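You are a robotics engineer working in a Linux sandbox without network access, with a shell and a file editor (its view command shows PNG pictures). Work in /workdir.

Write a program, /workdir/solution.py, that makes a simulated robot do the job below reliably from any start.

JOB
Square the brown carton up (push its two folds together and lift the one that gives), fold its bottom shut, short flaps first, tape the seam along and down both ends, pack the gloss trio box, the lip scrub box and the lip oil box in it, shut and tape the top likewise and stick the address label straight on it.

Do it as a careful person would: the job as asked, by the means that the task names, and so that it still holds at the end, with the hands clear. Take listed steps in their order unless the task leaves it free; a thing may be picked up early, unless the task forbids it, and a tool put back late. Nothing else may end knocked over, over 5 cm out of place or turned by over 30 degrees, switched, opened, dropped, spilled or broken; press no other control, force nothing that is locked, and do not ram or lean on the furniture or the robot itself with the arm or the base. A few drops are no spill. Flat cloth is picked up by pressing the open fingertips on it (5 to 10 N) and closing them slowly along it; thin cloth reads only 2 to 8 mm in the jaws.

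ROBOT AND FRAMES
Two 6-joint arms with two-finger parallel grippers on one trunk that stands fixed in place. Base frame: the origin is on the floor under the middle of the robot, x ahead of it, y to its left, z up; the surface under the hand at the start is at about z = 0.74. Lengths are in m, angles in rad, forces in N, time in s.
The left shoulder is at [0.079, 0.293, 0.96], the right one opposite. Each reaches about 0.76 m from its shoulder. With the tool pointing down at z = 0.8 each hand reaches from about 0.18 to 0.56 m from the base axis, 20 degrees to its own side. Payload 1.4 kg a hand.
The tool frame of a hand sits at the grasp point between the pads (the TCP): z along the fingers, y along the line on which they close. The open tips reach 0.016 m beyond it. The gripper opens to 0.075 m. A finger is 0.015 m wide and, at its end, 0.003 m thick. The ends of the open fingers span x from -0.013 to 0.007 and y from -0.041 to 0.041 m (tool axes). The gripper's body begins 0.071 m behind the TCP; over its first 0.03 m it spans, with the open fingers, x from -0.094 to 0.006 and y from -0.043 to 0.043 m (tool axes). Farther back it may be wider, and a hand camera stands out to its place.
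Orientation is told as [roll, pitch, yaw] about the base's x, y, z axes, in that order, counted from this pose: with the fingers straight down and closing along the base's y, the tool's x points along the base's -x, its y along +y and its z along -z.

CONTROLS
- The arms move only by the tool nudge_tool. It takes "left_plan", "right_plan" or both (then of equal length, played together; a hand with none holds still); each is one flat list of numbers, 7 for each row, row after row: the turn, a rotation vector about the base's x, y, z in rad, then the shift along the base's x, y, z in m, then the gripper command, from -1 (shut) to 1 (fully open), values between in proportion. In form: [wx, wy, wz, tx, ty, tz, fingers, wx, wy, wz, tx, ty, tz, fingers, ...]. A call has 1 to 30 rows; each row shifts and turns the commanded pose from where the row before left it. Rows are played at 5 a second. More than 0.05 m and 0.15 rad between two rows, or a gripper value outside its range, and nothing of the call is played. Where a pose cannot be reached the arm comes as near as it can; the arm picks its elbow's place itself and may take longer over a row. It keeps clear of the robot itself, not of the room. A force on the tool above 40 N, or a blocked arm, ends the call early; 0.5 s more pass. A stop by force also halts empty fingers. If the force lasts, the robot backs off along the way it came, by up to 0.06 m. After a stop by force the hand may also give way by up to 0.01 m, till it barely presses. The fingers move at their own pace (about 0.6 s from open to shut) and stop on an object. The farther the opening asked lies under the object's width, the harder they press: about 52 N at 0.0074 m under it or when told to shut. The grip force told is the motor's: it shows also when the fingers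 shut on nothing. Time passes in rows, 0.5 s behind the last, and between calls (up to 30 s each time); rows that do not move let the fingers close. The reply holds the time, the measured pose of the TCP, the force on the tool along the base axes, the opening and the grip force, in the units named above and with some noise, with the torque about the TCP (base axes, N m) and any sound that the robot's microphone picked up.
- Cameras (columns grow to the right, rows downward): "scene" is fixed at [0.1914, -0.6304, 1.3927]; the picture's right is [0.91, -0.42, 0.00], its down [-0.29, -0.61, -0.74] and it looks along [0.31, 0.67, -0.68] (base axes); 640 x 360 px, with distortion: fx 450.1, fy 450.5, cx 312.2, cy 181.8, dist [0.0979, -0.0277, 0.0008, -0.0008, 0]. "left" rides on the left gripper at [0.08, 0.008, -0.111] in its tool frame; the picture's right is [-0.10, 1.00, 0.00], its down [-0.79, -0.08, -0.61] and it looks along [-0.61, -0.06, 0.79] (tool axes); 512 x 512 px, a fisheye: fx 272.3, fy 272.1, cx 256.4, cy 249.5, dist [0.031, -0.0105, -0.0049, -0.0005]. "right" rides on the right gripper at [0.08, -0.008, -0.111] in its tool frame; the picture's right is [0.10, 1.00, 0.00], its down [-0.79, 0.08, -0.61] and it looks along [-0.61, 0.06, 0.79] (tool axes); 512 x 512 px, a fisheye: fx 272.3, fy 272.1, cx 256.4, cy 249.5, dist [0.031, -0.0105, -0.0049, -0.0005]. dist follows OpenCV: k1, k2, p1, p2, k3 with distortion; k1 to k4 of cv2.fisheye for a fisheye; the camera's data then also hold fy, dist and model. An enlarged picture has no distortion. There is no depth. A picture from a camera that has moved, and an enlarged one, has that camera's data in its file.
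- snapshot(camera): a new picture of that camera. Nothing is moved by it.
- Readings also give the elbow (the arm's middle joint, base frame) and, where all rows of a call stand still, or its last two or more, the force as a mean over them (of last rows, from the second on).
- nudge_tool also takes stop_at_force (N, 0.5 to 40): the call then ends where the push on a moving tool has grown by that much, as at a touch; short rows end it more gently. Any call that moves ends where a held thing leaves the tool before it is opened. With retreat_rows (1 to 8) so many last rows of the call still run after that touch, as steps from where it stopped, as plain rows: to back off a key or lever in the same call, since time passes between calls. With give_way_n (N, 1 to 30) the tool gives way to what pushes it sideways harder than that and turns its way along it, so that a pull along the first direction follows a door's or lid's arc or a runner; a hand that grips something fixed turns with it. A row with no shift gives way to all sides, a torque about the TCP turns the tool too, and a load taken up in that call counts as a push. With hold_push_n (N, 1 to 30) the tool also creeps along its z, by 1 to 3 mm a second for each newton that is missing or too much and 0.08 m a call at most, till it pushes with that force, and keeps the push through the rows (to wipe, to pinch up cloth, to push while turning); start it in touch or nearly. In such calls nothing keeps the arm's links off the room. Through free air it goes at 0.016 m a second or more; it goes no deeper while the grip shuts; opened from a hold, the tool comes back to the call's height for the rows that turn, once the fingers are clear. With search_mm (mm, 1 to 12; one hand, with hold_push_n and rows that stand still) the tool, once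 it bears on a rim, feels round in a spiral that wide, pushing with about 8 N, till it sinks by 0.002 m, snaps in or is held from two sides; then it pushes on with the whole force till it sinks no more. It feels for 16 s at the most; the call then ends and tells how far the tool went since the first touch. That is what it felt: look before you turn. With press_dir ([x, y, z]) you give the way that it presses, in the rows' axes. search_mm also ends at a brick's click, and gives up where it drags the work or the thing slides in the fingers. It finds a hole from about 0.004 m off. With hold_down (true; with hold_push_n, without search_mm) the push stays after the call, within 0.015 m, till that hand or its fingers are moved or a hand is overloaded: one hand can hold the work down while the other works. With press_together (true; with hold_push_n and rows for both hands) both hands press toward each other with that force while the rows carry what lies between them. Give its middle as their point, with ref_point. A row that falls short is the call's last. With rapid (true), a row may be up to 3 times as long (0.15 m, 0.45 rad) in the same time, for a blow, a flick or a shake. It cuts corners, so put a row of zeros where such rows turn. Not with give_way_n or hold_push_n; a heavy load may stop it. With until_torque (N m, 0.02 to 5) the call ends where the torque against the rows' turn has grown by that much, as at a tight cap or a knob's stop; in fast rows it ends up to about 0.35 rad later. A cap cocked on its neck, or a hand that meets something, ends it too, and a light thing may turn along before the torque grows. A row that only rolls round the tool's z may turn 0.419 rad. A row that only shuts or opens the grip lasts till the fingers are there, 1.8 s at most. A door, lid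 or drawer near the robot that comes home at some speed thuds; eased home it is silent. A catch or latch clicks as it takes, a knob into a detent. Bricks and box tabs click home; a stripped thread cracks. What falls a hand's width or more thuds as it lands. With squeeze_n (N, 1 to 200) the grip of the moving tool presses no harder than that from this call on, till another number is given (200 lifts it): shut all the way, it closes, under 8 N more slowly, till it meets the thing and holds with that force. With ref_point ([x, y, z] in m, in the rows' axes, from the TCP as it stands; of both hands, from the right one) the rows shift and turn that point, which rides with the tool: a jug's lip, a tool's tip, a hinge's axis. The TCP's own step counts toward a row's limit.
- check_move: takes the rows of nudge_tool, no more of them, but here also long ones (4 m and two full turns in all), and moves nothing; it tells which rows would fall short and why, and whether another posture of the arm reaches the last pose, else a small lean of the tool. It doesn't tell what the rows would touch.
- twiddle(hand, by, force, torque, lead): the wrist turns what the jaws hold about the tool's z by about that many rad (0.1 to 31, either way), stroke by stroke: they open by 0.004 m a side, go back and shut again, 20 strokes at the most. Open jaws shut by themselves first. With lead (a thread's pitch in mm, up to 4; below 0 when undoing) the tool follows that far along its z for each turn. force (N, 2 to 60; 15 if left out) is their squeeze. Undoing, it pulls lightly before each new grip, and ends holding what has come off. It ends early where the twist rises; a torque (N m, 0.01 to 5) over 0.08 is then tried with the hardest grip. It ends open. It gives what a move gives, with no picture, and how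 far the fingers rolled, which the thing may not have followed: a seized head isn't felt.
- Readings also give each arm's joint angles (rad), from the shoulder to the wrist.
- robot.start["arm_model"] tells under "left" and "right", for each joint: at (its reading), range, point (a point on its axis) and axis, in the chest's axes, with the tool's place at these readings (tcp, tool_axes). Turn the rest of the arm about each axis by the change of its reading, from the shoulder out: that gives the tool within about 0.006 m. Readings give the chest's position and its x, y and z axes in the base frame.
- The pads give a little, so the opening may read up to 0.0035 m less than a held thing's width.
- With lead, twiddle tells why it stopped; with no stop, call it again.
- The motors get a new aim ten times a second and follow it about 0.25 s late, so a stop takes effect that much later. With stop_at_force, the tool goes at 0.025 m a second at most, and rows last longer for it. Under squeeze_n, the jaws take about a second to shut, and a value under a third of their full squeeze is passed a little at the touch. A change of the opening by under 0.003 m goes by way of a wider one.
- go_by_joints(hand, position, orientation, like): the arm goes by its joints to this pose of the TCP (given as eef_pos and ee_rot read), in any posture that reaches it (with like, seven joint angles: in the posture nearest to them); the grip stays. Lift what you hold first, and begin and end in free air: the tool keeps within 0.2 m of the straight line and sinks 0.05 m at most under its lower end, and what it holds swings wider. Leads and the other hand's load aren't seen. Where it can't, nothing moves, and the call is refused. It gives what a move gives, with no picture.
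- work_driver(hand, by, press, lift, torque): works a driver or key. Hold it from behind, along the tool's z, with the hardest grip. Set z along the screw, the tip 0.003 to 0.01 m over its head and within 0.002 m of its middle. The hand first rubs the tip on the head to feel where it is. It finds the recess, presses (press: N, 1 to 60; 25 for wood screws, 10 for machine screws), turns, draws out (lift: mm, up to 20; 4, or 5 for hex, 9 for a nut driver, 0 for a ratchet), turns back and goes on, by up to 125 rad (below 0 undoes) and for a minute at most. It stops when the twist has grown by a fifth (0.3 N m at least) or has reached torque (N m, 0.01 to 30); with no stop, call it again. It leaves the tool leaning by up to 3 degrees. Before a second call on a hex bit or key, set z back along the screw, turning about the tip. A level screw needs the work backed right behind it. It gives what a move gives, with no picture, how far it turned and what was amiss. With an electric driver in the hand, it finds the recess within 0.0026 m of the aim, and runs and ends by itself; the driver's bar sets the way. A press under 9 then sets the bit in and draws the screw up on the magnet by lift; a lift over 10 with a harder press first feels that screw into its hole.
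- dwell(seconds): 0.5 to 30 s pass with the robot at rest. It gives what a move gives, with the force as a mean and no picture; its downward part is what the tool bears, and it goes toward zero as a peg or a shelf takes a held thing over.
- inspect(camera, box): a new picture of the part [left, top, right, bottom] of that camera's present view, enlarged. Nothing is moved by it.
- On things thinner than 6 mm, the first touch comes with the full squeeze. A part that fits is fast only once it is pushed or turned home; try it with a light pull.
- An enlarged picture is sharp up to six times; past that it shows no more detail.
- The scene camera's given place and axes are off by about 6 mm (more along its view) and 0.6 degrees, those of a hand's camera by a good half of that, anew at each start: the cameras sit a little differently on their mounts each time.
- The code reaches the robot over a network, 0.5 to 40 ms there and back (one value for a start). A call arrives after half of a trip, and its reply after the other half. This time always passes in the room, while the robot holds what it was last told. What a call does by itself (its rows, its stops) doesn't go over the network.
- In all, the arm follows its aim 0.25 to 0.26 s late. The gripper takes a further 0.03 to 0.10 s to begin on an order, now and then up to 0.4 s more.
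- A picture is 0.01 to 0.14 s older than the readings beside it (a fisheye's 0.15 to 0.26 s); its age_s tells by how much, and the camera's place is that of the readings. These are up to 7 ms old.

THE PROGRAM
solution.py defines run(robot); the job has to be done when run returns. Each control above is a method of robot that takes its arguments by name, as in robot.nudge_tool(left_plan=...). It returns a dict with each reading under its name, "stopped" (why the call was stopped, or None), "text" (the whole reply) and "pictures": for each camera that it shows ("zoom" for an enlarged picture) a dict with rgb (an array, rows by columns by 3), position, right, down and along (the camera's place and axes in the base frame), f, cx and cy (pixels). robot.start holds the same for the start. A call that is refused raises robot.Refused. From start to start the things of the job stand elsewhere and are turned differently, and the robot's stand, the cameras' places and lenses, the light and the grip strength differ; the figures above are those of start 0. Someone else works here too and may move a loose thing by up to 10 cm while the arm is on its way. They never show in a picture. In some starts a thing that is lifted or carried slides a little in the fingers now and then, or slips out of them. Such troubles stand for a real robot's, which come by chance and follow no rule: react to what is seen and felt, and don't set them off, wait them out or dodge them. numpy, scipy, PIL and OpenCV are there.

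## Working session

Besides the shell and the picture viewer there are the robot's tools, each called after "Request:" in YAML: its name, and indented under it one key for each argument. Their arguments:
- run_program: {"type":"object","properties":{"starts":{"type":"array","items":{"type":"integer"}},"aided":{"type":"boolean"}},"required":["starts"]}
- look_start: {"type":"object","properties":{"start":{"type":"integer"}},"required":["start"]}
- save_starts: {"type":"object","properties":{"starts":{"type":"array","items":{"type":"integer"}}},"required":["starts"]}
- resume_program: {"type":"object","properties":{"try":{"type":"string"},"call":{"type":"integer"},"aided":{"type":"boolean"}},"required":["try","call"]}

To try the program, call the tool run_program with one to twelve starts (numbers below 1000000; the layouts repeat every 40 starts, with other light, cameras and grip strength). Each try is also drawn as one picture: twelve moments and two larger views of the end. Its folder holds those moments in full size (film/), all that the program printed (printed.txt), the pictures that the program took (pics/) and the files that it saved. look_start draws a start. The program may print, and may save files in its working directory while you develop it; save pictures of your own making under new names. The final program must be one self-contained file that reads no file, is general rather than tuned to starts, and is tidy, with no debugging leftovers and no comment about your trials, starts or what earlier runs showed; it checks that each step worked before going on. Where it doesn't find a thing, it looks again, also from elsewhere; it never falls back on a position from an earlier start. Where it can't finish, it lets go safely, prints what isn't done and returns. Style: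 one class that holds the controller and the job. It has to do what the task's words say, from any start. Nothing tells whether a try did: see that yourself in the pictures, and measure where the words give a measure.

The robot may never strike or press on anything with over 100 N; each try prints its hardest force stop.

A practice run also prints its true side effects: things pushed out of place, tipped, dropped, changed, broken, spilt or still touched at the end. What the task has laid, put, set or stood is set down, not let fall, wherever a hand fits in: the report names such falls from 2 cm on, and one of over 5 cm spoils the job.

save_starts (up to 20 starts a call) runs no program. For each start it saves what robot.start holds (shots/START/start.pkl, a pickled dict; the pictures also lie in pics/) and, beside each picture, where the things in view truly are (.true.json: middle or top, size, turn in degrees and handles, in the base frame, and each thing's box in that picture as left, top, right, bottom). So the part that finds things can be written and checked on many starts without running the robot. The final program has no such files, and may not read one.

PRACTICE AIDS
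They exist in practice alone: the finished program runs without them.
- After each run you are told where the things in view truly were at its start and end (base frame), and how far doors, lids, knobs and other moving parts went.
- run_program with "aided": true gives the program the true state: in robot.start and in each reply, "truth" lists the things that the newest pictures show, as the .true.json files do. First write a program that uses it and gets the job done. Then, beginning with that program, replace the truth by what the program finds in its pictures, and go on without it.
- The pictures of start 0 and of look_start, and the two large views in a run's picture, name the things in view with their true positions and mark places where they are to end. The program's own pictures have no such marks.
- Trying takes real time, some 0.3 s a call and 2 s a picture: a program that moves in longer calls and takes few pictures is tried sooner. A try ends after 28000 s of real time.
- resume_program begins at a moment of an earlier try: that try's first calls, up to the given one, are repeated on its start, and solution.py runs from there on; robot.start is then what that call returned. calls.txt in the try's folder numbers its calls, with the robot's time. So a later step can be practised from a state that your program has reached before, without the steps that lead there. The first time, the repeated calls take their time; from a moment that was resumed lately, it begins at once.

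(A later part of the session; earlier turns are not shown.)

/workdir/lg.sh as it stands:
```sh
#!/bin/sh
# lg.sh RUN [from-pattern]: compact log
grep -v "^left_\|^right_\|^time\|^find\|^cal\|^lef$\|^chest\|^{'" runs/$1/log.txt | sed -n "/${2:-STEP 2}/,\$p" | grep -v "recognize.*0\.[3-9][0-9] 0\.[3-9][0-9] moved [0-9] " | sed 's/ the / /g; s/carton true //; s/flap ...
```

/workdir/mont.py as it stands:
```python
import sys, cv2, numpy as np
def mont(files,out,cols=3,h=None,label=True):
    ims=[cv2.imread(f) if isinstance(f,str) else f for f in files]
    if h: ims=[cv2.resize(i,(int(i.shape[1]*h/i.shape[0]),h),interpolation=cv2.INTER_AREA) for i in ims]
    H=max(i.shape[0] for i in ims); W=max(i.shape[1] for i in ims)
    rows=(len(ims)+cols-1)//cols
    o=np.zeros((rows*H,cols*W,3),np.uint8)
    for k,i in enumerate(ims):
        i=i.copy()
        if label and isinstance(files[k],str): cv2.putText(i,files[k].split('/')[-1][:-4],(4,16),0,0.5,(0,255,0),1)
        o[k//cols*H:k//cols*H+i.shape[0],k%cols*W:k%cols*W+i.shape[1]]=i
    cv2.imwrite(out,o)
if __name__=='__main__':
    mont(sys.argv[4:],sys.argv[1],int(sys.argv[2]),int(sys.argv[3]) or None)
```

Request:
run_program:
  starts: [252,259,241,260,247,248]
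  aided: true

```text
start 252: the program ran to its end; ended at 542 s after 221 calls; force stops 0; side effects: none; picture: runs/058_start252/film.png
truly, at the start (base frame, m): gloss trio box middle [0.253, -0.016, 0.753], turned -151.0 degrees; brown carton inside top [0.426, -0.105, 0.823], turned -125.0 degrees; lip scrub box middle [0.378, 0.294, 0.76], turned 49.0 degrees; lip oil box middle [0.533, 0.29, 0.756], turned 59.0 degrees; address label middle [0.537, 0.074, 0.815], turned -78.0 degrees; brown carton back bottom flap middle [0.296, -0.21, 0.751], turned to 0.0 degrees (shut 90.0, open 0.0); brown carton right bottom flap middle [0.282, -0.237, 0.745], turned to -0.0 degrees (shut 90.0, open 0.0); brown carton front bottom flap middle [0.388, -0.079, 0.742], turned to 0.0 degrees (shut 90.0, open 0.0); label feeder middle [0.563, 0.08, 0.777], turned -78.0 degrees; brown carton left bottom flap middle [0.408, -0.056, 0.748], turned to 0.0 degrees (shut 90.0, open 0.0); brown carton back wall middle [0.371, -0.262, 0.751], turned to 178.0 degrees (shut 90.0, open 0.0); brown carton right wall middle [0.354, -0.287, 0.745], turned to 2.0 degrees (shut 90.0, open 0.0); brown carton left wall middle [0.48, -0.106, 0.748], turned to 2.0 degrees (shut 90.0, open 0.0); brown carton back top flap middle [0.446, -0.314, 0.751], turned to 0.0 degrees (shut 90.0, open 0.0); brown carton right top flap middle [0.426, -0.337, 0.745], turned to -0.0 degrees (shut 90.0, open 0.0); brown carton front top flap middle [0.538, -0.183, 0.742], turned to 0.0 degrees (shut 90.0, open 0.0)
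truly, at the end (base frame, m): brown carton middle [0.367, -0.169, 0.871], turned -8.0 degrees; gloss trio box middle [0.325, 0.21, 0.753], turned -179.0 degrees; brown carton inside top [0.378, -0.088, 0.916], turned -8.0 degrees; lip scrub box middle [0.378, 0.296, 0.76], turned 49.0 degrees; lip oil box middle [0.533, 0.29, 0.756], turned 59.0 degrees; brown carton front bottom flap middle [0.367, -0.17, 0.963], turned to -1.3 degrees (shut 90.0, open 0.0); brown carton left bottom flap middle [0.3, -0.083, 0.959], turned to 0.8 degrees (shut 90.0, open 0.0); brown carton back bottom flap middle [0.452, -0.031, 0.963], turned to 1.3 degrees (shut 90.0, open 0.0); brown carton right bottom flap middle [0.521, -0.116, 0.959], turned to -1.0 degrees (shut 90.0, open 0.0); brown carton left wall middle [0.299, -0.083, 0.871], turned to 65.6 degrees (shut 90.0, open 0.0); brown carton back wall middle [0.453, -0.03, 0.871], turned to 114.4 degrees (shut 90.0, open 0.0); brown carton right wall middle [0.52, -0.115, 0.871], turned to 65.6 degrees (shut 90.0, open 0.0); brown carton front top flap middle [0.367, -0.168, 0.78], turned to 1.6 degrees (shut 90.0, open 0.0); brown carton left top flap middle [0.299, -0.083, 0.784], turned to -0.6 degrees (shut 90.0, open 0.0); label feeder middle [0.563, 0.08, 0.777], turned -78.0 degrees; brown carton back top flap middle [0.453, -0.029, 0.78], turned to -1.0 degrees (shut 90.0, open 0.0)
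truly, parts that move: brown carton back bottom flap turns from 90 (shut) to 0 (open) degrees: 0 at the start, -5.3 to 7 on the way, 1.3 at the end; brown carton right bottom flap turns from 90 (shut) to 0 (open) degrees: -0 at the start, -1 to 0.1 on the way, -1 at the end; brown carton front bottom flap turns from 90 (shut) to 0 (open) degrees: 0 at the start, -1.4 to 1.1 on the way, -1.3 at the end; brown carton left bottom flap turns from 90 (shut) to 0 (open) degrees: 0 at the start, 0 to 2.3 on the way, 0.8 at the end; brown carton back wall turns from 90 (shut) to 0 (open) degrees: 178 at the start, 45 to 178 on the way, 114.4 at the end; brown carton right wall turns from 90 (shut) to 0 (open) degrees: 2 at the start, 2 to 135 on the way, 65.6 at the end; brown carton left wall turns from 90 (shut) to 0 (open) degrees: 2 at the start, 2 to 135 on the way, 65.6 at the end; brown carton back top flap turns from 90 (shut) to 0 (open) degrees: 0 at the start, -8.4 to 0 on the way, -1 at the end
Trying to stand the carton bottom up: the right camera cannot be brought near enough.
Trying to stand the carton bottom up: the right arm finds no free way.
Trying to stand the carton bottom up: the right arm finds no free way.
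Trying to stand the carton bottom up: the right arm finds no free way.
Not done: stand the carton bottom up; far gun; gun back

start 259: the program crashed; ended at 559 s after 238 calls; force stops 0; side effects: none; picture: runs/058_start259/film.png
truly, at the start (base frame, m): brown carton middle [0.415, -0.136, 0.742], turned -84.0 degrees; gloss trio box middle [0.317, 0.209, 0.753], turned 23.0 degrees; brown carton inside top [0.371, -0.14, 0.823], turned -84.0 degrees; lip scrub box middle [0.55, 0.323, 0.76], turned 13.0 degrees; lip oil box middle [0.592, 0.201, 0.756], turned 9.0 degrees; address label middle [0.586, 0.091, 0.815], turned -91.0 degrees; brown carton left bottom flap middle [0.325, -0.115, 0.748], turned to 0.0 degrees (shut 90.0, open 0.0); brown carton front bottom flap middle [0.324, -0.145, 0.742], turned to 0.0 degrees (shut 90.0, open 0.0); brown carton left wall middle [0.412, -0.106, 0.748], turned to 2.0 degrees (shut 90.0, open 0.0); brown carton back bottom flap middle [0.341, -0.304, 0.751], turned to 0.0 degrees (shut 90.0, open 0.0); brown carton back wall middle [0.432, -0.295, 0.751], turned to 178.0 degrees (shut 90.0, open 0.0); brown carton left top flap middle [0.499, -0.097, 0.748], turned to 0.0 degrees (shut 90.0, open 0.0); brown carton front top flap middle [0.506, -0.126, 0.742], turned to 0.0 degrees (shut 90.0, open 0.0); brown carton right bottom flap middle [0.348, -0.334, 0.745], turned to -0.0 degrees (shut 90.0, open 0.0); brown carton right wall middle [0.435, -0.325, 0.745], turned to 2.0 degrees (shut 90.0, open 0.0); brown carton back top flap middle [0.522, -0.285, 0.751], turned to 0.0 degrees (shut 90.0, open 0.0)
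truly, at the end (base frame, m): brown carton middle [0.307, -0.037, 0.871], turned -89.0 degrees; gloss trio box middle [0.317, 0.209, 0.753], turned 23.0 degrees; brown carton inside top [0.389, -0.036, 0.916], turned -89.0 degrees; lip scrub box middle [0.55, 0.323, 0.76], turned 13.0 degrees; lip oil box middle [0.592, 0.201, 0.756], turned 9.0 degrees; address label middle [0.586, 0.092, 0.817], turned -92.0 degrees; brown carton front bottom flap middle [0.308, -0.037, 0.963], turned to 1.0 degrees (shut 90.0, open 0.0); brown carton left bottom flap middle [0.384, 0.049, 0.959], turned to -0.2 degrees (shut 90.0, open 0.0); red tape gun middle [0.411, -0.546, 0.769], turned 34.0 degrees; brown carton left wall middle [0.384, 0.049, 0.871], turned to 70.7 degrees (shut 90.0, open 0.0); brown carton back bottom flap middle [0.464, -0.088, 0.963], turned to -1.3 degrees (shut 90.0, open 0.0); brown carton right bottom flap middle [0.386, -0.174, 0.959], turned to 0.3 degrees (shut 90.0, open 0.0); brown carton back wall middle [0.463, -0.088, 0.871], turned to 109.3 degrees (shut 90.0, open 0.0); brown carton right wall middle [0.386, -0.174, 0.871], turned to 70.7 degrees (shut 90.0, open 0.0); brown carton left top flap middle [0.385, 0.05, 0.784], turned to -1.3 degrees (shut 90.0, open 0.0); brown carton front top flap middle [0.308, -0.037, 0.78], turned to 1.4 degrees (shut 90.0, open 0.0)
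truly, parts that move: brown carton left bottom flap turns from 90 (shut) to 0 (open) degrees: 0 at the start, -0.2 to 0 on the way, -0.2 at the end; brown carton front bottom flap turns from 90 (shut) to 0 (open) degrees: 0 at the start, 0 to 1.1 on the way, 1 at the end; brown carton left wall turns from 90 (shut) to 0 (open) degrees: 2 at the start, 2 to 130.3 on the way, 70.7 at the end; brown carton back bottom flap turns from 90 (shut) to 0 (open) degrees: 0 at the start, -14.6 to 7.9 on the way, -1.3 at the end; brown carton back wall turns from 90 (shut) to 0 (open) degrees: 178 at the start, 49.7 to 178 on the way, 109.3 at the end; brown carton left top flap turns from 90 (shut) to 0 (open) degrees: 0 at the start, -5 to 3.8 on the way, -1.3 at the end; brown carton front top flap turns from 90 (shut) to 0 (open) degrees: 0 at the start, 0 to 3.3 on the way, 1.4 at the end; brown carton right bottom flap turns from 90 (shut) to 0 (open) degrees: -0 at the start, -0 to 0.4 on the way, 0.3 at the end
Trying to stand the carton bottom up: a move was stopped (stopped in row 5 (left hand): the held thing left the tool; the commanded pose is now the measured one).
Trying to stand the carton bottom up: a move was stopped (stopped in row 6 (right hand): the held thing left the tool; the commanded pose is now the measured one).
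Traceback (most recent call last):
  File "solution.py", line 2322, in run
    try: s.work()
         ~~~~~~^^
  File "solution.py", line 2146, in work
    while steps and self.attempt(*steps[0]):
                    ~~~~~~~~~~~~^^^^^^^^^^^
  File "solution.py", line 2313, in attempt
    r = super().attempt(name, logged)
  File "solution.py", line 2132, in attempt
    step()
    ~~~~^^
  File "solution.py", line 2311, in logged
    try: step()
         ~~~~^^
  File "solution.py", line 2341, in <lambda>
    Packer.steps = lambda s: _steps(s)[:4] + [('far gun', lambda: far_gun(s)), ('gun back', s.put_gun_back)]
                                                                  ~~~~~~~^^^
  File "solution.py", line 2335, in far_gun
    log('   push', hold[1:]); s.slide('tape gun', goal, {'right': hold}, 9)
                              ~~~~~~~^^^^^^^^^^^^^^^^^^^^^^^^^^^^^^^^^^^^^^
  File "solution.py", line 2338, in slide
    log('   slide', name, I(goal.c * 1e3), [(I(x[0] * 1e3), x[1:]) for x in holds.values()]); _slide(s, name, goal, holds, force)
                                                                                              ~~~~~~^^^^^^^^^^^^^^^^^^^^^^^^^^^^^
  File "solution.py", line 1408, in slide
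    self.meet({h: finger_on(h, box, holds[h], .035) for h in holds})
    ~~~~~~~~~^^^^^^^^^^^^^^^^^^^^^^^^^^^^^^^^^^^^^^^^^^^^^^^^^^^^^^^
  File "solution.py", line 974, in meet
    goal = inverse(self.arm['left'], ways['left'].p, ways['left'].R)[0]
                                     ~~~~^^^^^^^^
KeyError: 'left'

start 241: the program crashed; ended at 445 s after 206 calls; force stops 0; side effects: none; picture: runs/058_start241/film.png
truly, at the start (base frame, m): brown carton middle [0.484, -0.186, 0.742], turned -53.0 degrees; gloss trio box middle [0.476, 0.091, 0.753], turned -19.0 degrees; brown carton inside top [0.448, -0.213, 0.823], turned -53.0 degrees; lip scrub box middle [0.491, 0.247, 0.76], turned -56.0 degrees; lip oil box middle [0.536, 0.359, 0.756], turned -99.0 degrees; address label middle [0.639, 0.096, 0.815], turned -99.0 degrees; brown carton left bottom flap middle [0.396, -0.216, 0.748], turned to 0.0 degrees (shut 90.0, open 0.0); brown carton front bottom flap middle [0.411, -0.242, 0.742], turned to 0.0 degrees (shut 90.0, open 0.0); brown carton left wall middle [0.465, -0.162, 0.748], turned to 2.0 degrees (shut 90.0, open 0.0); brown carton left top flap middle [0.535, -0.109, 0.748], turned to 0.0 degrees (shut 90.0, open 0.0); brown carton front top flap middle [0.556, -0.131, 0.742], turned to 0.0 degrees (shut 90.0, open 0.0); brown carton back bottom flap middle [0.508, -0.369, 0.751], turned to 0.0 degrees (shut 90.0, open 0.0); brown carton back wall middle [0.581, -0.313, 0.751], turned to 178.0 degrees (shut 90.0, open 0.0); brown carton right bottom flap middle [0.53, -0.39, 0.745], turned to -0.0 degrees (shut 90.0, open 0.0); brown carton right wall middle [0.599, -0.337, 0.745], turned to 2.0 degrees (shut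 90.0, open 0.0); brown carton back top flap middle [0.653, -0.258, 0.751], turned to 0.0 degrees (shut 90.0, open 0.0)
truly, at the end (base frame, m): brown carton middle [0.319, 0.007, 0.871], turned -89.0 degrees; gloss trio box middle [0.352, 0.263, 0.753], turned -7.0 degrees; brown carton inside top [0.401, 0.008, 0.916], turned -89.0 degrees; lip scrub box middle [0.491, 0.247, 0.76], turned -56.0 degrees; lip oil box middle [0.536, 0.359, 0.756], turned -99.0 degrees; address label middle [0.639, 0.096, 0.815], turned -99.0 degrees; brown carton front bottom flap middle [0.32, 0.007, 0.963], turned to 0.2 degrees (shut 90.0, open 0.0); brown carton left bottom flap middle [0.399, 0.106, 0.959], turned to -0.0 degrees (shut 90.0, open 0.0); red tape gun middle [0.427, -0.509, 0.769], turned 40.0 degrees; brown carton left wall middle [0.399, 0.106, 0.871], turned to 80.1 degrees (shut 90.0, open 0.0); brown carton back bottom flap middle [0.481, -0.018, 0.963], turned to -0.5 degrees (shut 90.0, open 0.0); brown carton right bottom flap middle [0.401, -0.117, 0.959], turned to -0.0 degrees (shut 90.0, open 0.0); brown carton back wall middle [0.481, -0.018, 0.871], turned to 99.9 degrees (shut 90.0, open 0.0); brown carton front top flap middle [0.32, 0.007, 0.78], turned to 1.3 degrees (shut 90.0, open 0.0); brown carton left top flap middle [0.399, 0.106, 0.784], turned to -0.1 degrees (shut 90.0, open 0.0); brown carton right wall middle [0.401, -0.117, 0.871], turned to 80.1 degrees (shut 90.0, open 0.0)
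truly, parts that move: brown carton left bottom flap turns from 90 (shut) to 0 (open) degrees: 0 at the start, 0 to 0 on the way, -0 at the end; brown carton front bottom flap turns from 90 (shut) to 0 (open) degrees: 0 at the start, 0 to 0.2 on the way, 0.2 at the end; brown carton left wall turns from 90 (shut) to 0 (open) degrees: 2 at the start, 2 to 135 on the way, 80.1 at the end; brown carton left top flap turns from 90 (shut) to 0 (open) degrees: 0 at the start, -0.1 to 0 on the way, -0.1 at the end; brown carton front top flap turns from 90 (shut) to 0 (open) degrees: 0 at the start, 0 to 2 on the way, 1.3 at the end; brown carton back bottom flap turns from 90 (shut) to 0 (open) degrees: 0 at the start, -5.1 to 0 on the way, -0.5 at the end; brown carton back wall turns from 90 (shut) to 0 (open) degrees: 178 at the start, 45 to 178 on the way, 99.9 at the end; brown carton right bottom flap turns from 90 (shut) to 0 (open) degrees: -0 at the start, -0 to -0 on the way, -0 at the end
Trying to stand the carton bottom up: a move was stopped (stopped in row 4 (left hand): the held thing left the tool; the commanded pose is now the measured one).
Traceback (most recent call last):
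  File "solution.py", line 2322, in run
    try: s.work()
         ~~~~~~^^
  File "solution.py", line 2146, in work
    while steps and self.attempt(*steps[0]):
                    ~~~~~~~~~~~~^^^^^^^^^^^
  File "solution.py", line 2313, in attempt
    r = super().attempt(name, logged)
  File "solution.py", line 2132, in attempt
    step()
    ~~~~^^
  File "solution.py", line 2311, in logged
    try: step()
         ~~~~^^
  File "solution.py", line 2341, in <lambda>
    Packer.steps = lambda s: _steps(s)[:4] + [('far gun', lambda: far_gun(s)), ('gun back', s.put_gun_back)]
                                                                  ~~~~~~~^^^
  File "solution.py", line 2335, in far_gun
    log('   push', hold[1:]); s.slide('tape gun', goal, {'right': hold}, 9)
                              ~~~~~~~^^^^^^^^^^^^^^^^^^^^^^^^^^^^^^^^^^^^^^
  File "solution.py", line 2338, in slide
    log('   slide', name, I(goal.c * 1e3), [(I(x[0] * 1e3), x[1:]) for x in holds.values()]); _slide(s, name, goal, holds, force)
                                                                                              ~~~~~~^^^^^^^^^^^^^^^^^^^^^^^^^^^^^
  File "solution.py", line 1408, in slide
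    self.meet({h: finger_on(h, box, holds[h], .035) for h in holds})
    ~~~~~~~~~^^^^^^^^^^^^^^^^^^^^^^^^^^^^^^^^^^^^^^^^^^^^^^^^^^^^^^^
  File "solution.py", line 974, in meet
    goal = inverse(self.arm['left'], ways['left'].p, ways['left'].R)[0]
                                     ~~~~^^^^^^^^
KeyError: 'left'

start 260: the program crashed; ended at 573 s after 277 calls; force stops 0; side effects: none; picture: runs/058_start260/film.png
truly, at the start (base frame, m): brown carton middle [0.41, -0.14, 0.742], turned -65.0 degrees; gloss trio box middle [0.302, 0.124, 0.753], turned -69.0 degrees; brown carton inside top [0.37, -0.159, 0.823], turned -65.0 degrees; lip scrub box middle [0.426, 0.282, 0.76], turned 23.0 degrees; lip oil box middle [0.414, 0.069, 0.756], turned -133.0 degrees; address label middle [0.579, 0.173, 0.815], turned -73.0 degrees; brown carton left bottom flap middle [0.318, -0.15, 0.748], turned to 0.0 degrees (shut 90.0, open 0.0); brown carton front bottom flap middle [0.327, -0.179, 0.742], turned to 0.0 degrees (shut 90.0, open 0.0); brown carton left wall middle [0.397, -0.113, 0.748], turned to 2.0 degrees (shut 90.0, open 0.0); brown carton back bottom flap middle [0.395, -0.324, 0.751], turned to 0.0 degrees (shut 90.0, open 0.0); brown carton back wall middle [0.477, -0.285, 0.751], turned to 178.0 degrees (shut 90.0, open 0.0); brown carton left top flap middle [0.477, -0.076, 0.748], turned to 0.0 degrees (shut 90.0, open 0.0); brown carton front top flap middle [0.493, -0.102, 0.742], turned to 0.0 degrees (shut 90.0, open 0.0); brown carton back top flap middle [0.56, -0.247, 0.751], turned to 0.0 degrees (shut 90.0, open 0.0); label feeder middle [0.604, 0.18, 0.777], turned -73.0 degrees; red tape gun middle [0.424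, -0.561, 0.769], turned 26.0 degrees
truly, at the end (base frame, m): brown carton middle [0.31, 0.005, 0.871], turned -90.0 degrees; gloss trio box middle [0.328, 0.234, 0.753], turned -15.0 degrees; brown carton inside top [0.392, 0.005, 0.916], turned -90.0 degrees; lip scrub box middle [0.426, 0.282, 0.76], turned 23.0 degrees; lip oil box middle [0.325, 0.324, 0.756], turned 4.0 degrees; address label middle [0.579, 0.173, 0.815], turned -73.0 degrees; brown carton front bottom flap middle [0.31, 0.005, 0.963], turned to 0.2 degrees (shut 90.0, open 0.0); brown carton left bottom flap middle [0.392, 0.107, 0.959], turned to -0.0 degrees (shut 90.0, open 0.0); red tape gun middle [0.408, -0.529, 0.769], turned 32.0 degrees; brown carton back bottom flap middle [0.472, -0.015, 0.963], turned to 0.7 degrees (shut 90.0, open 0.0); brown carton left wall middle [0.392, 0.107, 0.871], turned to 82.7 degrees (shut 90.0, open 0.0); brown carton right bottom flap middle [0.391, -0.117, 0.959], turned to 0.0 degrees (shut 90.0, open 0.0); brown carton back wall middle [0.473, -0.015, 0.871], turned to 97.3 degrees (shut 90.0, open 0.0); brown carton right wall middle [0.391, -0.117, 0.871], turned to 82.7 degrees (shut 90.0, open 0.0); brown carton front top flap middle [0.311, 0.005, 0.78], turned to 1.4 degrees (shut 90.0, open 0.0); brown carton left top flap middle [0.392, 0.107, 0.784], turned to -0.0 degrees (shut 90.0, open 0.0)
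truly, parts that move: brown carton left bottom flap turns from 90 (shut) to 0 (open) degrees: 0 at the start, 0 to 0 on the way, -0 at the end; brown carton front bottom flap turns from 90 (shut) to 0 (open) degrees: 0 at the start, 0 to 0.2 on the way, 0.2 at the end; brown carton left wall turns from 90 (shut) to 0 (open) degrees: 2 at the start, 2 to 135 on the way, 82.7 at the end; brown carton back bottom flap turns from 90 (shut) to 0 (open) degrees: 0 at the start, -0.7 to 0.7 on the way, 0.7 at the end; brown carton back wall turns from 90 (shut) to 0 (open) degrees: 178 at the start, 45 to 178 on the way, 97.3 at the end; brown carton left top flap turns from 90 (shut) to 0 (open) degrees: 0 at the start, 0 to 0 on the way, -0 at the end; brown carton front top flap turns from 90 (shut) to 0 (open) degrees: 0 at the start, 0 to 1.4 on the way, 1.4 at the end; brown carton back top flap turns from 90 (shut) to 0 (open) degrees: 0 at the start, -0.1 to 0 on the way, -0 at the end
Trying to make room: the gloss trio box is not in the jaws.
Trying to square the carton up: neither fold gives.
Traceback (most recent call last):
  File "solution.py", line 2322, in run
    try: s.work()
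         ~~~~~~^^
  File "solution.py", line 2146, in work
    while steps and self.attempt(*steps[0]):
                    ~~~~~~~~~~~~^^^^^^^^^^^
  File "solution.py", line 2313, in attempt
    r = super().attempt(name, logged)
  File "solution.py", line 2132, in attempt
    step()
    ~~~~^^
  File "solution.py", line 2311, in logged
    try: step()
         ~~~~^^
  File "solution.py", line 2341, in <lambda>
    Packer.steps = lambda s: _steps(s)[:4] + [('far gun', lambda: far_gun(s)), ('gun back', s.put_gun_back)]
                                                                  ~~~~~~~^^^
  File "solution.py", line 2335, in far_gun
    log('   push', hold[1:]); s.slide('tape gun', goal, {'right': hold}, 9)
                              ~~~~~~~^^^^^^^^^^^^^^^^^^^^^^^^^^^^^^^^^^^^^^
  File "solution.py", line 2338, in slide
    log('   slide', name, I(goal.c * 1e3), [(I(x[0] * 1e3), x[1:]) for x in holds.values()]); _slide(s, name, goal, holds, force)
                                                                                              ~~~~~~^^^^^^^^^^^^^^^^^^^^^^^^^^^^^
  File "solution.py", line 1408, in slide
    self.meet({h: finger_on(h, box, holds[h], .035) for h in holds})
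    ~~~~~~~~~^^^^^^^^^^^^^^^^^^^^^^^^^^^^^^^^^^^^^^^^^^^^^^^^^^^^^^^
  File "solution.py", line 974, in meet
    goal = inverse(self.arm['left'], ways['left'].p, ways['left'].R)[0]
                                     ~~~~^^^^^^^^
KeyError: 'left'

start 247: the program crashed; ended at 436 s after 204 calls; force stops 0; side effects: none; picture: runs/058_start247/film.png
truly, at the start (base frame, m): brown carton middle [0.437, -0.111, 0.742], turned -62.0 degrees; gloss trio box middle [0.34, 0.234, 0.753], turned -166.0 degrees; brown carton inside top [0.398, -0.132, 0.823], turned -62.0 degrees; lip scrub box middle [0.363, 0.123, 0.76], turned 21.0 degrees; lip oil box middle [0.479, 0.126, 0.756], turned 138.0 degrees; address label middle [0.59, 0.166, 0.815], turned -86.0 degrees; brown carton left bottom flap middle [0.346, -0.126, 0.748], turned to 0.0 degrees (shut 90.0, open 0.0); brown carton front bottom flap middle [0.357, -0.154, 0.742], turned to 0.0 degrees (shut 90.0, open 0.0); brown carton left wall middle [0.423, -0.085, 0.748], turned to 2.0 degrees (shut 90.0, open 0.0); brown carton back bottom flap middle [0.432, -0.295, 0.751], turned to 0.0 degrees (shut 90.0, open 0.0); brown carton left top flap middle [0.5, -0.044, 0.748], turned to 0.0 degrees (shut 90.0, open 0.0); brown carton front top flap middle [0.518, -0.068, 0.742], turned to 0.0 degrees (shut 90.0, open 0.0); brown carton back wall middle [0.513, -0.252, 0.751], turned to 178.0 degrees (shut 90.0, open 0.0); brown carton right bottom flap middle [0.45, -0.32, 0.745], turned to -0.0 degrees (shut 90.0, open 0.0); label feeder middle [0.616, 0.168, 0.777], turned -86.0 degrees; brown carton back top flap middle [0.593, -0.209, 0.751], turned to 0.0 degrees (shut 90.0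, open 0.0)
truly, at the end (base frame, m): brown carton middle [0.311, -0.001, 0.871], turned -90.0 degrees; gloss trio box middle [0.34, 0.234, 0.753], turned -166.0 degrees; brown carton inside top [0.393, -0.002, 0.916], turned -90.0 degrees; lip scrub box middle [0.289, 0.318, 0.76], turned 94.0 degrees; lip oil box middle [0.45, 0.299, 0.756], turned 180.0 degrees; address label middle [0.59, 0.166, 0.815], turned -86.0 degrees; brown carton left bottom flap middle [0.393, 0.099, 0.959], turned to -0.0 degrees (shut 90.0, open 0.0); brown carton front bottom flap middle [0.311, -0.001, 0.963], turned to 0.1 degrees (shut 90.0, open 0.0); red tape gun middle [0.428, -0.503, 0.769], turned 42.0 degrees; brown carton left wall middle [0.393, 0.099, 0.871], turned to 82.3 degrees (shut 90.0, open 0.0); brown carton back bottom flap middle [0.472, -0.024, 0.963], turned to 0.9 degrees (shut 90.0, open 0.0); brown carton right bottom flap middle [0.391, -0.124, 0.959], turned to -0.0 degrees (shut 90.0, open 0.0); brown carton left top flap middle [0.393, 0.099, 0.784], turned to -0.0 degrees (shut 90.0, open 0.0); brown carton back wall middle [0.473, -0.024, 0.871], turned to 97.7 degrees (shut 90.0, open 0.0); brown carton front top flap middle [0.312, -0.001, 0.78], turned to 1.3 degrees (shut 90.0, open 0.0); brown carton right wall middle [0.391, -0.124, 0.871], turned to 82.3 degrees (shut 90.0, open 0.0)
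truly, parts that move: brown carton left bottom flap turns from 90 (shut) to 0 (open) degrees: 0 at the start, 0 to 0 on the way, -0 at the end; brown carton front bottom flap turns from 90 (shut) to 0 (open) degrees: 0 at the start, 0 to 0.1 on the way, 0.1 at the end; brown carton left wall turns from 90 (shut) to 0 (open) degrees: 2 at the start, 2 to 135 on the way, 82.3 at the end; brown carton back bottom flap turns from 90 (shut) to 0 (open) degrees: 0 at the start, -1.9 to 0.9 on the way, 0.9 at the end; brown carton left top flap turns from 90 (shut) to 0 (open) degrees: 0 at the start, 0 to 0 on the way, -0 at the end; brown carton front top flap turns from 90 (shut) to 0 (open) degrees: 0 at the start, 0 to 1.7 on the way, 1.3 at the end; brown carton back wall turns from 90 (shut) to 0 (open) degrees: 178 at the start, 45 to 178 on the way, 97.7 at the end; brown carton right bottom flap turns from 90 (shut) to 0 (open) degrees: -0 at the start, -0 to -0 on the way, -0 at the end
Traceback (most recent call last):
  File "solution.py", line 2322, in run
    try: s.work()
         ~~~~~~^^
  File "solution.py", line 2146, in work
    while steps and self.attempt(*steps[0]):
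                    ~~~~~~~~~~~~^^^^^^^^^^^
  File "solution.py", line 2313, in attempt
    r = super().attempt(name, logged)
  File "solution.py", line 2132, in attempt
    step()
    ~~~~^^
  File "solution.py", line 2311, in logged
    try: step()
         ~~~~^^
  File "solution.py", line 2341, in <lambda>
    Packer.steps = lambda s: _steps(s)[:4] + [('far gun', lambda: far_gun(s)), ('gun back', s.put_gun_back)]
                                                                  ~~~~~~~^^^
  File "solution.py", line 2335, in far_gun
    log('   push', hold[1:]); s.slide('tape gun', goal, {'right': hold}, 9)
                              ~~~~~~~^^^^^^^^^^^^^^^^^^^^^^^^^^^^^^^^^^^^^^
  File "solution.py", line 2338, in slide
    log('   slide', name, I(goal.c * 1e3), [(I(x[0] * 1e3), x[1:]) for x in holds.values()]); _slide(s, name, goal, holds, force)
                                                                                              ~~~~~~^^^^^^^^^^^^^^^^^^^^^^^^^^^^^
  File "solution.py", line 1408, in slide
    self.meet({h: finger_on(h, box, holds[h], .035) for h in holds})
    ~~~~~~~~~^^^^^^^^^^^^^^^^^^^^^^^^^^^^^^^^^^^^^^^^^^^^^^^^^^^^^^^
  File "solution.py", line 974, in meet
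    goal = inverse(self.arm['left'], ways['left'].p, ways['left'].R)[0]
                                     ~~~~^^^^^^^^
KeyError: 'left'

start 248: the program crashed; ended at 448 s after 210 calls; force stops 0; side effects: none; picture: runs/058_start248/film.png
truly, at the start (base frame, m): brown carton middle [0.407, -0.22, 0.742], turned -120.0 degrees; gloss trio box middle [0.462, 0.332, 0.753], turned -105.0 degrees; brown carton inside top [0.369, -0.198, 0.823], turned -120.0 degrees; lip scrub box middle [0.434, 0.039, 0.76], turned -53.0 degrees; lip oil box middle [0.261, 0.144, 0.756], turned 89.0 degrees; address label middle [0.542, 0.126, 0.815], turned -80.0 degrees; brown carton front bottom flap middle [0.328, -0.175, 0.742], turned to 0.0 degrees (shut 90.0, open 0.0); brown carton left bottom flap middle [0.346, -0.15, 0.748], turned to 0.0 degrees (shut 90.0, open 0.0); brown carton left wall middle [0.422, -0.193, 0.748], turned to 2.0 degrees (shut 90.0, open 0.0); brown carton back bottom flap middle [0.249, -0.314, 0.751], turned to 0.0 degrees (shut 90.0, open 0.0); brown carton back wall middle [0.329, -0.359, 0.751], turned to 178.0 degrees (shut 90.0, open 0.0); brown carton right bottom flap middle [0.238, -0.342, 0.745], turned to -0.0 degrees (shut 90.0, open 0.0); brown carton right wall middle [0.314, -0.385, 0.745], turned to 2.0 degrees (shut 90.0, open 0.0); brown carton left top flap middle [0.498, -0.237, 0.748], turned to 0.0 degrees (shut 90.0, open 0.0); brown carton front top flap middle [0.487, -0.265, 0.742], turned to 0.0 degrees (shut 90.0, open 0.0); label feeder middle [0.568, 0.131, 0.777], turned -80.0 degrees
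truly, at the end (base frame, m): brown carton middle [0.289, -0.071, 0.871], turned -90.0 degrees; brown carton inside top [0.37, -0.071, 0.916], turned -90.0 degrees; lip scrub box middle [0.351, 0.259, 0.76], turned 173.0 degrees; lip oil box middle [0.261, 0.144, 0.756], turned 89.0 degrees; address label middle [0.542, 0.126, 0.815], turned -80.0 degrees; brown carton left bottom flap middle [0.371, 0.039, 0.959], turned to -0.0 degrees (shut 90.0, open 0.0); brown carton front bottom flap middle [0.289, -0.071, 0.963], turned to 0.8 degrees (shut 90.0, open 0.0); brown carton left wall middle [0.371, 0.039, 0.871], turned to 88.5 degrees (shut 90.0, open 0.0); brown carton back bottom flap middle [0.451, -0.075, 0.963], turned to 1.3 degrees (shut 90.0, open 0.0); red tape gun middle [0.401, -0.538, 0.769], turned 32.0 degrees; brown carton right bottom flap middle [0.37, -0.185, 0.959], turned to 0.0 degrees (shut 90.0, open 0.0); brown carton back wall middle [0.452, -0.075, 0.871], turned to 91.5 degrees (shut 90.0, open 0.0); brown carton left top flap middle [0.371, 0.039, 0.784], turned to -0.0 degrees (shut 90.0, open 0.0); brown carton right wall middle [0.37, -0.185, 0.871], turned to 88.5 degrees (shut 90.0, open 0.0); brown carton front top flap middle [0.29, -0.071, 0.78], turned to 1.4 degrees (shut 90.0, open 0.0); brown carton back top flap middle [0.452, -0.075, 0.78], turned to -0.0 degrees (shut 90.0, open 0.0)
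truly, parts that move: brown carton front bottom flap turns from 90 (shut) to 0 (open) degrees: 0 at the start, 0 to 0.8 on the way, 0.8 at the end; brown carton left bottom flap turns from 90 (shut) to 0 (open) degrees: 0 at the start, 0 to 0 on the way, -0 at the end; brown carton left wall turns from 90 (shut) to 0 (open) degrees: 2 at the start, 2 to 135 on the way, 88.5 at the end; brown carton back bottom flap turns from 90 (shut) to 0 (open) degrees: 0 at the start, -2.4 to 2.3 on the way, 1.3 at the end; brown carton back wall turns from 90 (shut) to 0 (open) degrees: 178 at the start, 45 to 178 on the way, 91.5 at the end; brown carton right bottom flap turns from 90 (shut) to 0 (open) degrees: -0 at the start, -0 to 0.1 on the way, 0 at the end; brown carton right wall turns from 90 (shut) to 0 (open) degrees: 2 at the start, 2 to 135 on the way, 88.5 at the end; brown carton left top flap turns from 90 (shut) to 0 (open) degrees: 0 at the start, 0 to 0 on the way, -0 at the end
Trying to make room: a move was stopped (stopped in row 10 (left hand): the held thing left the tool; the commanded pose is now the measured one).
Traceback (most recent call last):
  File "solution.py", line 2322, in run
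    try: s.work()
         ~~~~~~^^
  File "solution.py", line 2146, in work
    while steps and self.attempt(*steps[0]):
                    ~~~~~~~~~~~~^^^^^^^^^^^
  File "solution.py", line 2313, in attempt
    r = super().attempt(name, logged)
  File "solution.py", line 2132, in attempt
    step()
    ~~~~^^
  File "solution.py", line 2311, in logged
    try: step()
         ~~~~^^
  File "solution.py", line 2341, in <lambda>
    Packer.steps = lambda s: _steps(s)[:4] + [('far gun', lambda: far_gun(s)), ('gun back', s.put_gun_back)]
                                                                  ~~~~~~~^^^
  File "solution.py", line 2335, in far_gun
    log('   push', hold[1:]); s.slide('tape gun', goal, {'right': hold}, 9)
                              ~~~~~~~^^^^^^^^^^^^^^^^^^^^^^^^^^^^^^^^^^^^^^
  File "solution.py", line 2338, in slide
    log('   slide', name, I(goal.c * 1e3), [(I(x[0] * 1e3), x[1:]) for x in holds.values()]); _slide(s, name, goal, holds, force)
                                                                                              ~~~~~~^^^^^^^^^^^^^^^^^^^^^^^^^^^^^
  File "solution.py", line 1408, in slide
    self.meet({h: finger_on(h, box, holds[h], .035) for h in holds})
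    ~~~~~~~~~^^^^^^^^^^^^^^^^^^^^^^^^^^^^^^^^^^^^^^^^^^^^^^^^^^^^^^^
  File "solution.py", line 974, in meet
    goal = inverse(self.arm['left'], ways['left'].p, ways['left'].R)[0]
                                     ~~~~^^^^^^^^
KeyError: 'left'
```

```bash
cd /workdir; for r in 252 259 241; do echo == $r; ./lg.sh 058_start$r "STEP 2" 165 | grep -v 'tape gun\|File\|\^\^\|^ *[a-z]*(\|^    ' | head -16; done
```

```text
== 252
S2 109 t213
   slide flat carton 330,-210,747 [('-160,0,2', (25, 0)), ('160,0,2', (10, 0))]
  #35 recognize flat carton 0.73 0.28 moved 17 err -2,-1 0.0 at 339,-200 -91 locate:1209
  #37 347,-126,823 u0,-100,0 skew 7 0,0,0,0/0,1,0,0 | guess off -7,17,1 0,0,-1 | fit 0.48/4 err 2,5,-1 0,0,0 5 0,-1,0,0 open_tube:1582
  #39 342,-47,823 u-1,-100,0 skew -3 0,0,0,1/0,1,0,0 | guess off 7,-46,0 0,0,1 | fit 0.47/4 err 1,-2,0 0,0,0 1 -1,0,1,-1 open_tube:1582
S3 173 t366
TROUBLE T right camera cannot be brought near enough ['stand_up:1632', 'place_carton:1626', 'lead_carton:1618', 'see_carton:2276', 'see_carton:1283', 'look:2266', 'l
TROUBLE T right arm finds no free way ['stand_up:1632', 'place_carton:1626', 'lead_carton:1603', 'rest:1017', 'go:957', 'route:946']
TROUBLE T right arm finds no free way ['stand_up:1632', 'place_carton:1626', 'lead_carton:1603', 'rest:1017', 'go:957', 'route:946']
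TROUBLE T right arm finds no free way ['stand_up:1632', 'place_carton:1626', 'lead_carton:1603', 'rest:1017', 'go:957', 'route:946']
END call 221 t542
== 259
S2 93 t179
   slide flat carton 360,-140,747 [('-160,0,2', (10, 0)), ('160,0,2', (10, 0))]
  #33 recognize flat carton 0.70 0.27 moved 8 err -2,0 0.0 at 362,-146 -90 locate:1209
  #35 369,-10,823 u-9,-100,0 skew 5 0,0,0,0/0,0,0,0 | guess off -7,-46,0 0,0,5 | fit 0.52/4 err 5,2,0 0,0,0 -0 -1,-1,0,0 open_tube:1582
S3 134 t279
stopped 138 place_carton:1626<stand_up:1632<logged:2311 stopped in row 5 (left hand): held thing left tool; comman
STOP lead_carton:1609<place_carton:1626 299.9 stopped in row 5 (left hand): held thing left tool; commanded pose is now measured one
TROUBLE T a move was stopped (stopped in row 5 (left hand): held thing left tool; commanded pose is now measured one) ['stand_up:1632', 'place_carton:1626', 'lead_ca
  #37 371,-14,822 u-10,-99,0 skew 10 0,0,-1,1/0,0,0,1 | guess off 3,6,1 0,0,1 | fit 0.49/6 err 1,2,0 0,0,-1 0 -1,2,-1,2 work:2146
stopped 155 place_carton:1626<stand_up:1632<logged:2311 stopped in row 6 (right hand): held thing left tool; comma
STOP lead_carton:1610<place_carton:1626 342.4 stopped in row 6 (right hand): held thing left tool; commanded pose is now measured one
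TROUBLE T a move was stopped (stopped in row 6 (right hand): held thing left tool; commanded pose is now measured one) ['stand_up:1632', 'place_carton:1626', 'lead_c
  #39 396,-23,823 u2,-100,0 skew 7 0,0,-1,1/0,1,0,1 | guess off -24,12,-1 0,0,-8 | fit 0.49/6 err 4,3,2 0,0,0 0 1,-1,1,-2 work:2146
  #43 309,-8,819 u3,-100,0 skew 19 0,0,0,0/0,-1,-1,1 | guess off 61,-42,51 -1,90,-1 | fit 0.53/28 err -2,1,0 0,0,0 -1 2,2,1,0 lead_carton:1618
  #45 393,-77,871 u-3,-100,0 skew 28 0,0,1,1/1,-1,-1,2 | guess off -23,27,-1 0,0,2 | fit 0.57/2 err 1,2,-1 0,0,0 0 1,-3,-3,2 lead_carton:1618
  #47 371,-63,871 u2,-100,0 skew 19 0,0,-1,1/1,-1,-1,1 | guess off -1,13,-1 0,0,-1 | fit 0.59/3 err 1,1,-1 0,0,0 -0 1,-3,-3,2 lead_carton:1618
== 241
S2 110 t206
   slide flat carton 410,-140,747 [('-160,0,2', (25, 0)), ('160,0,2', (25, 0))]
  #35 recognize flat carton 0.68 0.34 moved 27 err -1,0 0.4 at 416,-155 -87 locate:1209
  #37 414,-87,823 u0,-100,0 skew 7 0,0,0,0/0,0,0,0 | guess off -3,23,1 0,0,3 | fit 0.48/4 err 0,0,0 0,0,0 -3 1,-2,0,1 open_tube:1582
S3 155 t307
stopped 160 place_carton:1626<stand_up:1632<logged:2311 stopped in row 4 (left hand): held thing left tool; comman
STOP lead_carton:1610<place_carton:1626 331.0 stopped in row 4 (left hand): held thing left tool; commanded pose is now measured one
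TROUBLE T a move was stopped (stopped in row 4 (left hand): held thing left tool; commanded pose is now measured one) ['stand_up:1632', 'place_carton:1626', 'lead_ca
  #39 433,-86,823 u-6,-100,0 skew 10 0,0,-1,0/0,0,0,1 | guess off -20,-2,1 0,0,4 | fit 0.52/6 err 0,-2,4 0,0,0 -1 1,-1,0,-3 work:2146
  #41 396,-10,871 u1,-100,0 skew 10 0,0,0,0/0,0,0,1 | guess off -6,0,-1 0,0,-1 | fit 0.55/2 err 0,-1,-1 0,0,0 0 2,-2,-1,1 lead_carton:1618
S4 187 t398
   dist 0.422
   push (10, 45)
TROUBLE K 'left' ['<lambda>:2341', 'far_gun:2335', 'slide:2338', 'slide:1408', 'meet:974']
Traceback (most recent call last):
KeyError: 'left'
```

```bash
cd /workdir; for r in 252 259 241; do echo == $r; awk '/^STEP 3/{f=1} /^STEP 4/{f=0} f' runs/058_start$r/moves.txt | grep 'lead_carton\|withdraw' | grep -v '^[0-9]* t[0-9]* \(rest\|see_c\)' | head -14 | sed -E 's/<[a-z_]*:[0-9]*//; s/ [a-z][a-z]f=-?[0-9]*//g; s/ (lw|bw)=[0-9]*//g' | cut -c1-130; done
```

```text
== 252
175 t378 arrive:982 r:198,-46,902 lag1,1,2 F2,-1,2 off5/1 w53 q74,-26,163,-12,106,-40 rw=93
176 t380 lead_carton:1607 r:231,-50,901 lag0,3,3 F-3,-3,-1 off15/2 w53 q65,-23,162,-15,98,-46 rw=93
177 t382 lead_carton:1609 r:236,-41,914 lag-6,-6,-10 F-1,-1,0 off4/1 w26 q65,-23,161,-17,98,-47 rw=94
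178 t386 lead_carton:1610 r:441,-52,1029 lag0,2,3 F-5,-1,-2 off2/1 w26 q30,1,111,14,69,-65 rw=96
179 t388 lead_carton:1611 r:447,-50,1042 lag-7,-1,-10 F-3,-1,0 off14/3 w3 q30,1,110,14,69,-67 rw=107
180 t391 lead_carton:1612 r:465,-106,1018 lag-26,-4,-26 F-5,-1,2 off34/9 w3 q15,23,74,60,47,-70 rw=75
181 t392 lead_carton:1614 r:457,-107,1014 lag-18,-4,-32 F6,-3,10 off45/11 w3 q14,22,76,59,46,-69 rw=72
182 t394 lead_carton:1615 r:437,-105,991 lag4,-5,-10 F0,0,2 off15/4 w37 q15,24,78,63,46,-68 rw=71
183 t396 lead_carton:1616 r:429,-107,1030 lag12,-3,1 F-8,-1,-5 off6/2 w37 q15,26,65,76,46,-68 rw=72
193 t442 withdraw:2120 l:274,-13,1034 lag0,1,-3 F1,0,2 off3/1 w75 q-30,25,94,68,158,-54 rw=74
194 t443 withdraw:2120 r:314,-184,1068 lag0,1,0 F-1,0,-1 off1/0 w75 q29,-15,99,73,83,-93 rw=74
195 t445 withdraw:2122 r:325,-183,1144 lag-20,-10,-9 F-4,0,-6 off3/1 w75 q28,-9,78,84,83,-94 rw=74
200 t468 withdraw:2120 l:215,-59,1015 lag1,-1,1 F2,-2,2 off2/1 w75 q-52,24,75,71,127,-13 rw=76
201 t470 withdraw:2122 l:230,-48,1076 lag-3,3,4 F-3,2,-2 off2/2 w75 q-49,27,56,87,127,-11 rw=76
== 259
136 t296 arrive:982 l:230,5,907 lag0,0,-2 F1,0,3 off10/1 w52 q-67,-14,154,-16,86,47 rw=85
137 t298 lead_carton:1607 l:262,4,904 lag0,-2,1 F-4,4,1 off12/2 w52 q-60,-9,151,-18,92,50 rw=84
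139 t302 withdraw:2120 l:266,-4,916 lag0,0,0 F0,0,1 off0/0 w38 q-60,-10,151,-20,92,52 rw=81
140 t304 withdraw:2122 l:255,20,967 lag0,-1,5 F0,-1,-4 off13/2 w38 q-60,-24,146,-1,92,52 rw=80
141 t306 withdraw:2120 r:294,-409,1007 lag-1,-1,1 F-4,2,-3 off2/1 w75 q-25,-6,103,69,90,0 rw=80
151 t336 arrive:982 r:234,3,907 lag-5,2,-1 F0,0,4 off10/1 w53 q72,-9,149,-14,106,-37 rw=80
153 t339 lead_carton:1607 r:260,3,904 lag1,-1,2 F-3,-4,1 off9/1 w53 q66,-6,148,-17,102,-39 rw=80
154 t341 lead_carton:1609 r:264,10,912 lag-3,-8,-7 F-3,-3,1 off5/1 w27 q66,-6,147,-19,101,-40 rw=82
156 t344 withdraw:2120 l:318,277,1007 lag-1,1,1 F-3,0,-2 off1/0 w75 q-5,-5,102,70,90,-1 rw=84
157 t345 withdraw:2120 r:300,0,939 lag0,0,0 F2,0,1 off0/0 w38 q58,-8,140,-7,94,-44 rw=84
158 t348 withdraw:2122 r:284,-21,991 lag0,1,6 F1,-1,-4 off14/1 w38 q59,-19,135,8,95,-43 rw=83
168 t379 arrive:982 l:260,20,905 lag-4,3,1 F1,0,2 off10/2 w53 q-61,-13,153,-16,87,47 rw=82
170 t381 lead_carton:1607 l:287,23,904 lag1,0,2 F-3,4,0 off10/2 w53 q-56,-10,152,-19,90,50 rw=82
171 t383 lead_carton:1609 l:291,18,913 lag-4,5,-7 F-3,2,-1 off2/0 w26 q-56,-10,151,-21,90,50 rw=79
== 241
157 t326 arrive:982 l:269,-43,905 lag0,-1,0 F0,1,2 off10/1 w53 q-59,2,152,-40,100,47 rw=83
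158 t328 lead_carton:1607 l:300,-42,902 lag1,-1,2 F-4,4,1 off5/1 w53 q-53,6,148,-40,106,50 rw=83
159 t330 lead_carton:1609 l:303,-47,910 lag-2,4,-6 F-3,2,1 off11/2 w27 q-53,6,147,-40,106,50 rw=80
161 t333 withdraw:2120 l:324,-43,927 lag0,1,-2 F0,1,0 off2/1 w38 q-50,4,143,-33,109,52 rw=80
162 t335 withdraw:2122 l:312,-17,972 lag2,0,5 F0,0,-4 off15/1 w38 q-48,-9,142,-19,110,52 rw=80
163 t336 withdraw:2120 r:296,-407,1010 lag1,-2,1 F-3,2,-3 off2/1 w75 q-25,-6,103,70,90,0 rw=80
173 t369 arrive:982 l:291,-33,907 lag1,0,1 F1,0,4 off8/2 w53 q-55,8,157,-57,103,61 rw=80
174 t371 lead_carton:1607 l:324,-35,909 lag0,-1,0 F-4,2,2 off8/2 w53 q-50,11,152,-55,108,63 rw=80
175 t373 lead_carton:1609 l:323,-35,907 lag1,-1,2 F-4,3,2 off6/2 w26 q-50,11,152,-55,109,63 rw=80
176 t376 lead_carton:1610 l:459,-45,1017 lag2,1,1 F-6,3,-1 off8/1 w26 q-35,14,115,-18,123,68 rw=80
177 t378 lead_carton:1611 l:459,-45,1015 lag2,1,3 F-5,2,0 off7/1 w2 q-35,14,115,-17,123,68 rw=80
178 t382 lead_carton:1612 l:475,35,993 lag-3,0,-2 F-6,0,-3 off3/3 w2 q-19,30,77,43,145,54 rw=80
179 t383 lead_carton:1614 l:474,34,987 lag-2,1,-5 F1,0,5 off21/2 w2 q-19,31,77,43,146,54 rw=80
180 t385 lead_carton:1615 l:472,34,983 lag0,1,-2 F1,0,3 off17/2 w38 q-19,31,78,43,145,54 rw=80
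```

```bash
cd /workdir; awk '/^STEP 3/{f=1} /^STEP 4/{f=0} f' runs/058_start252/moves.txt | sed -n 11,32p | sed -E 's/ [a-z][a-z]f=-?[0-9]*//g; s/ (lw|bw|rw)=[0-9]*//g' | cut -c1-130; python3 mont.py v/m.png 2 360 $(ls runs/058_start252/film/* | sed -n '8p;9p;10p;12p')
```

```text
183 t396 lead_carton:1616<place_carton:1626 r:429,-107,1030 lag12,-3,1 F-8,-1,-5 off6/2 w37 q15,26,65,76,46,-68
184 t399 see_carton:1283<see_carton:2276 l:322,-1,1032 lag0,0,-1 F-3,4,-2 off10/1 w75 q-41,11,84,57,107,-12
187 t404 see_carton:1283<see_carton:2276 r:315,-183,1070 lag-3,-2,-2 F4,1,2 off3/2 w75 q29,-14,99,73,83,-93
190 t438 see_carton:1283<see_carton:2276 l:273,-12,1031 lag-7,9,-34 F-1,-1,12 off44/16 w75 q-30,25,94,69,158,-54
193 t442 withdraw:2120<work:2146 l:274,-13,1034 lag0,1,-3 F1,0,2 off3/1 w75 q-30,25,94,68,158,-54
194 t443 withdraw:2120<work:2146 r:314,-184,1068 lag0,1,0 F-1,0,-1 off1/0 w75 q29,-15,99,73,83,-93
195 t445 withdraw:2122<work:2146 r:325,-183,1144 lag-20,-10,-9 F-4,0,-6 off3/1 w75 q28,-9,78,84,83,-94
196 t449 rest:1017<withdraw:2127 l:319,277,1004 lag0,0,6 F4,-2,2 off8/3 w75 q-6,-9,106,67,89,-3
197 t459 see_carton:1283<see_carton:2276 l:216,-59,1016 lag0,-2,6 F-4,5,-4 off7/3 w75 q-52,24,75,71,127,-13
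200 t468 withdraw:2120<work:2146 l:215,-59,1015 lag1,-1,1 F2,-2,2 off2/1 w75 q-52,24,75,71,127,-13
201 t470 withdraw:2122<work:2146 l:230,-48,1076 lag-3,3,4 F-3,2,-2 off2/2 w75 q-49,27,56,87,127,-11
202 t471 withdraw:2120<work:2146 r:326,-183,1146 lag0,0,0 F-1,-1,-2 off0/0 w75 q28,-9,78,85,83,-94
203 t475 rest:1017<withdraw:2127 l:320,278,1006 lag-1,-1,4 F3,-2,4 off6/2 w75 q-5,-8,105,68,89,-2
204 t485 see_carton:1283<see_carton:2276 l:272,-21,1007 lag-10,5,-18 F-4,4,6 off23/6 w75 q-32,28,94,66,155,-56
207 t495 withdraw:2120<work:2146 l:273,-21,1008 lag-1,0,-2 F-1,2,2 off2/0 w75 q-32,28,94,67,155,-56
208 t496 withdraw:2120<work:2146 r:327,-183,1146 lag0,0,0 F0,0,0 off0/0 w75 q27,-9,78,85,83,-94
209 t500 rest:1017<withdraw:2127 l:308,278,1002 lag12,-1,8 F3,-1,3 off8/3 w75 q-6,-9,107,69,89,-3
210 t511 see_carton:1283<see_carton:2276 l:256,-13,986 lag-1,-1,7 F-5,2,0 off9/3 w75 q-32,25,101,64,150,-64
213 t519 withdraw:2120<work:2146 l:257,-13,986 lag0,0,0 F-1,0,-1 off1/0 w75 q-32,25,100,64,150,-64
214 t521 withdraw:2120<work:2146 r:327,-184,1147 lag0,0,0 F0,0,0 off0/0 w75 q27,-9,77,85,82,-94
215 t524 rest:1017<withdraw:2127 l:317,278,1006 lag2,-1,4 F2,-1,1 off9/2 w75 q-5,-9,106,68,89,-2
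216 t534 see_carton:1283<see_carton:2276 l:227,-50,1024 lag0,-2,4 F-4,3,-2 off10/3 w75 q-43,16,93,65,134,-82
```

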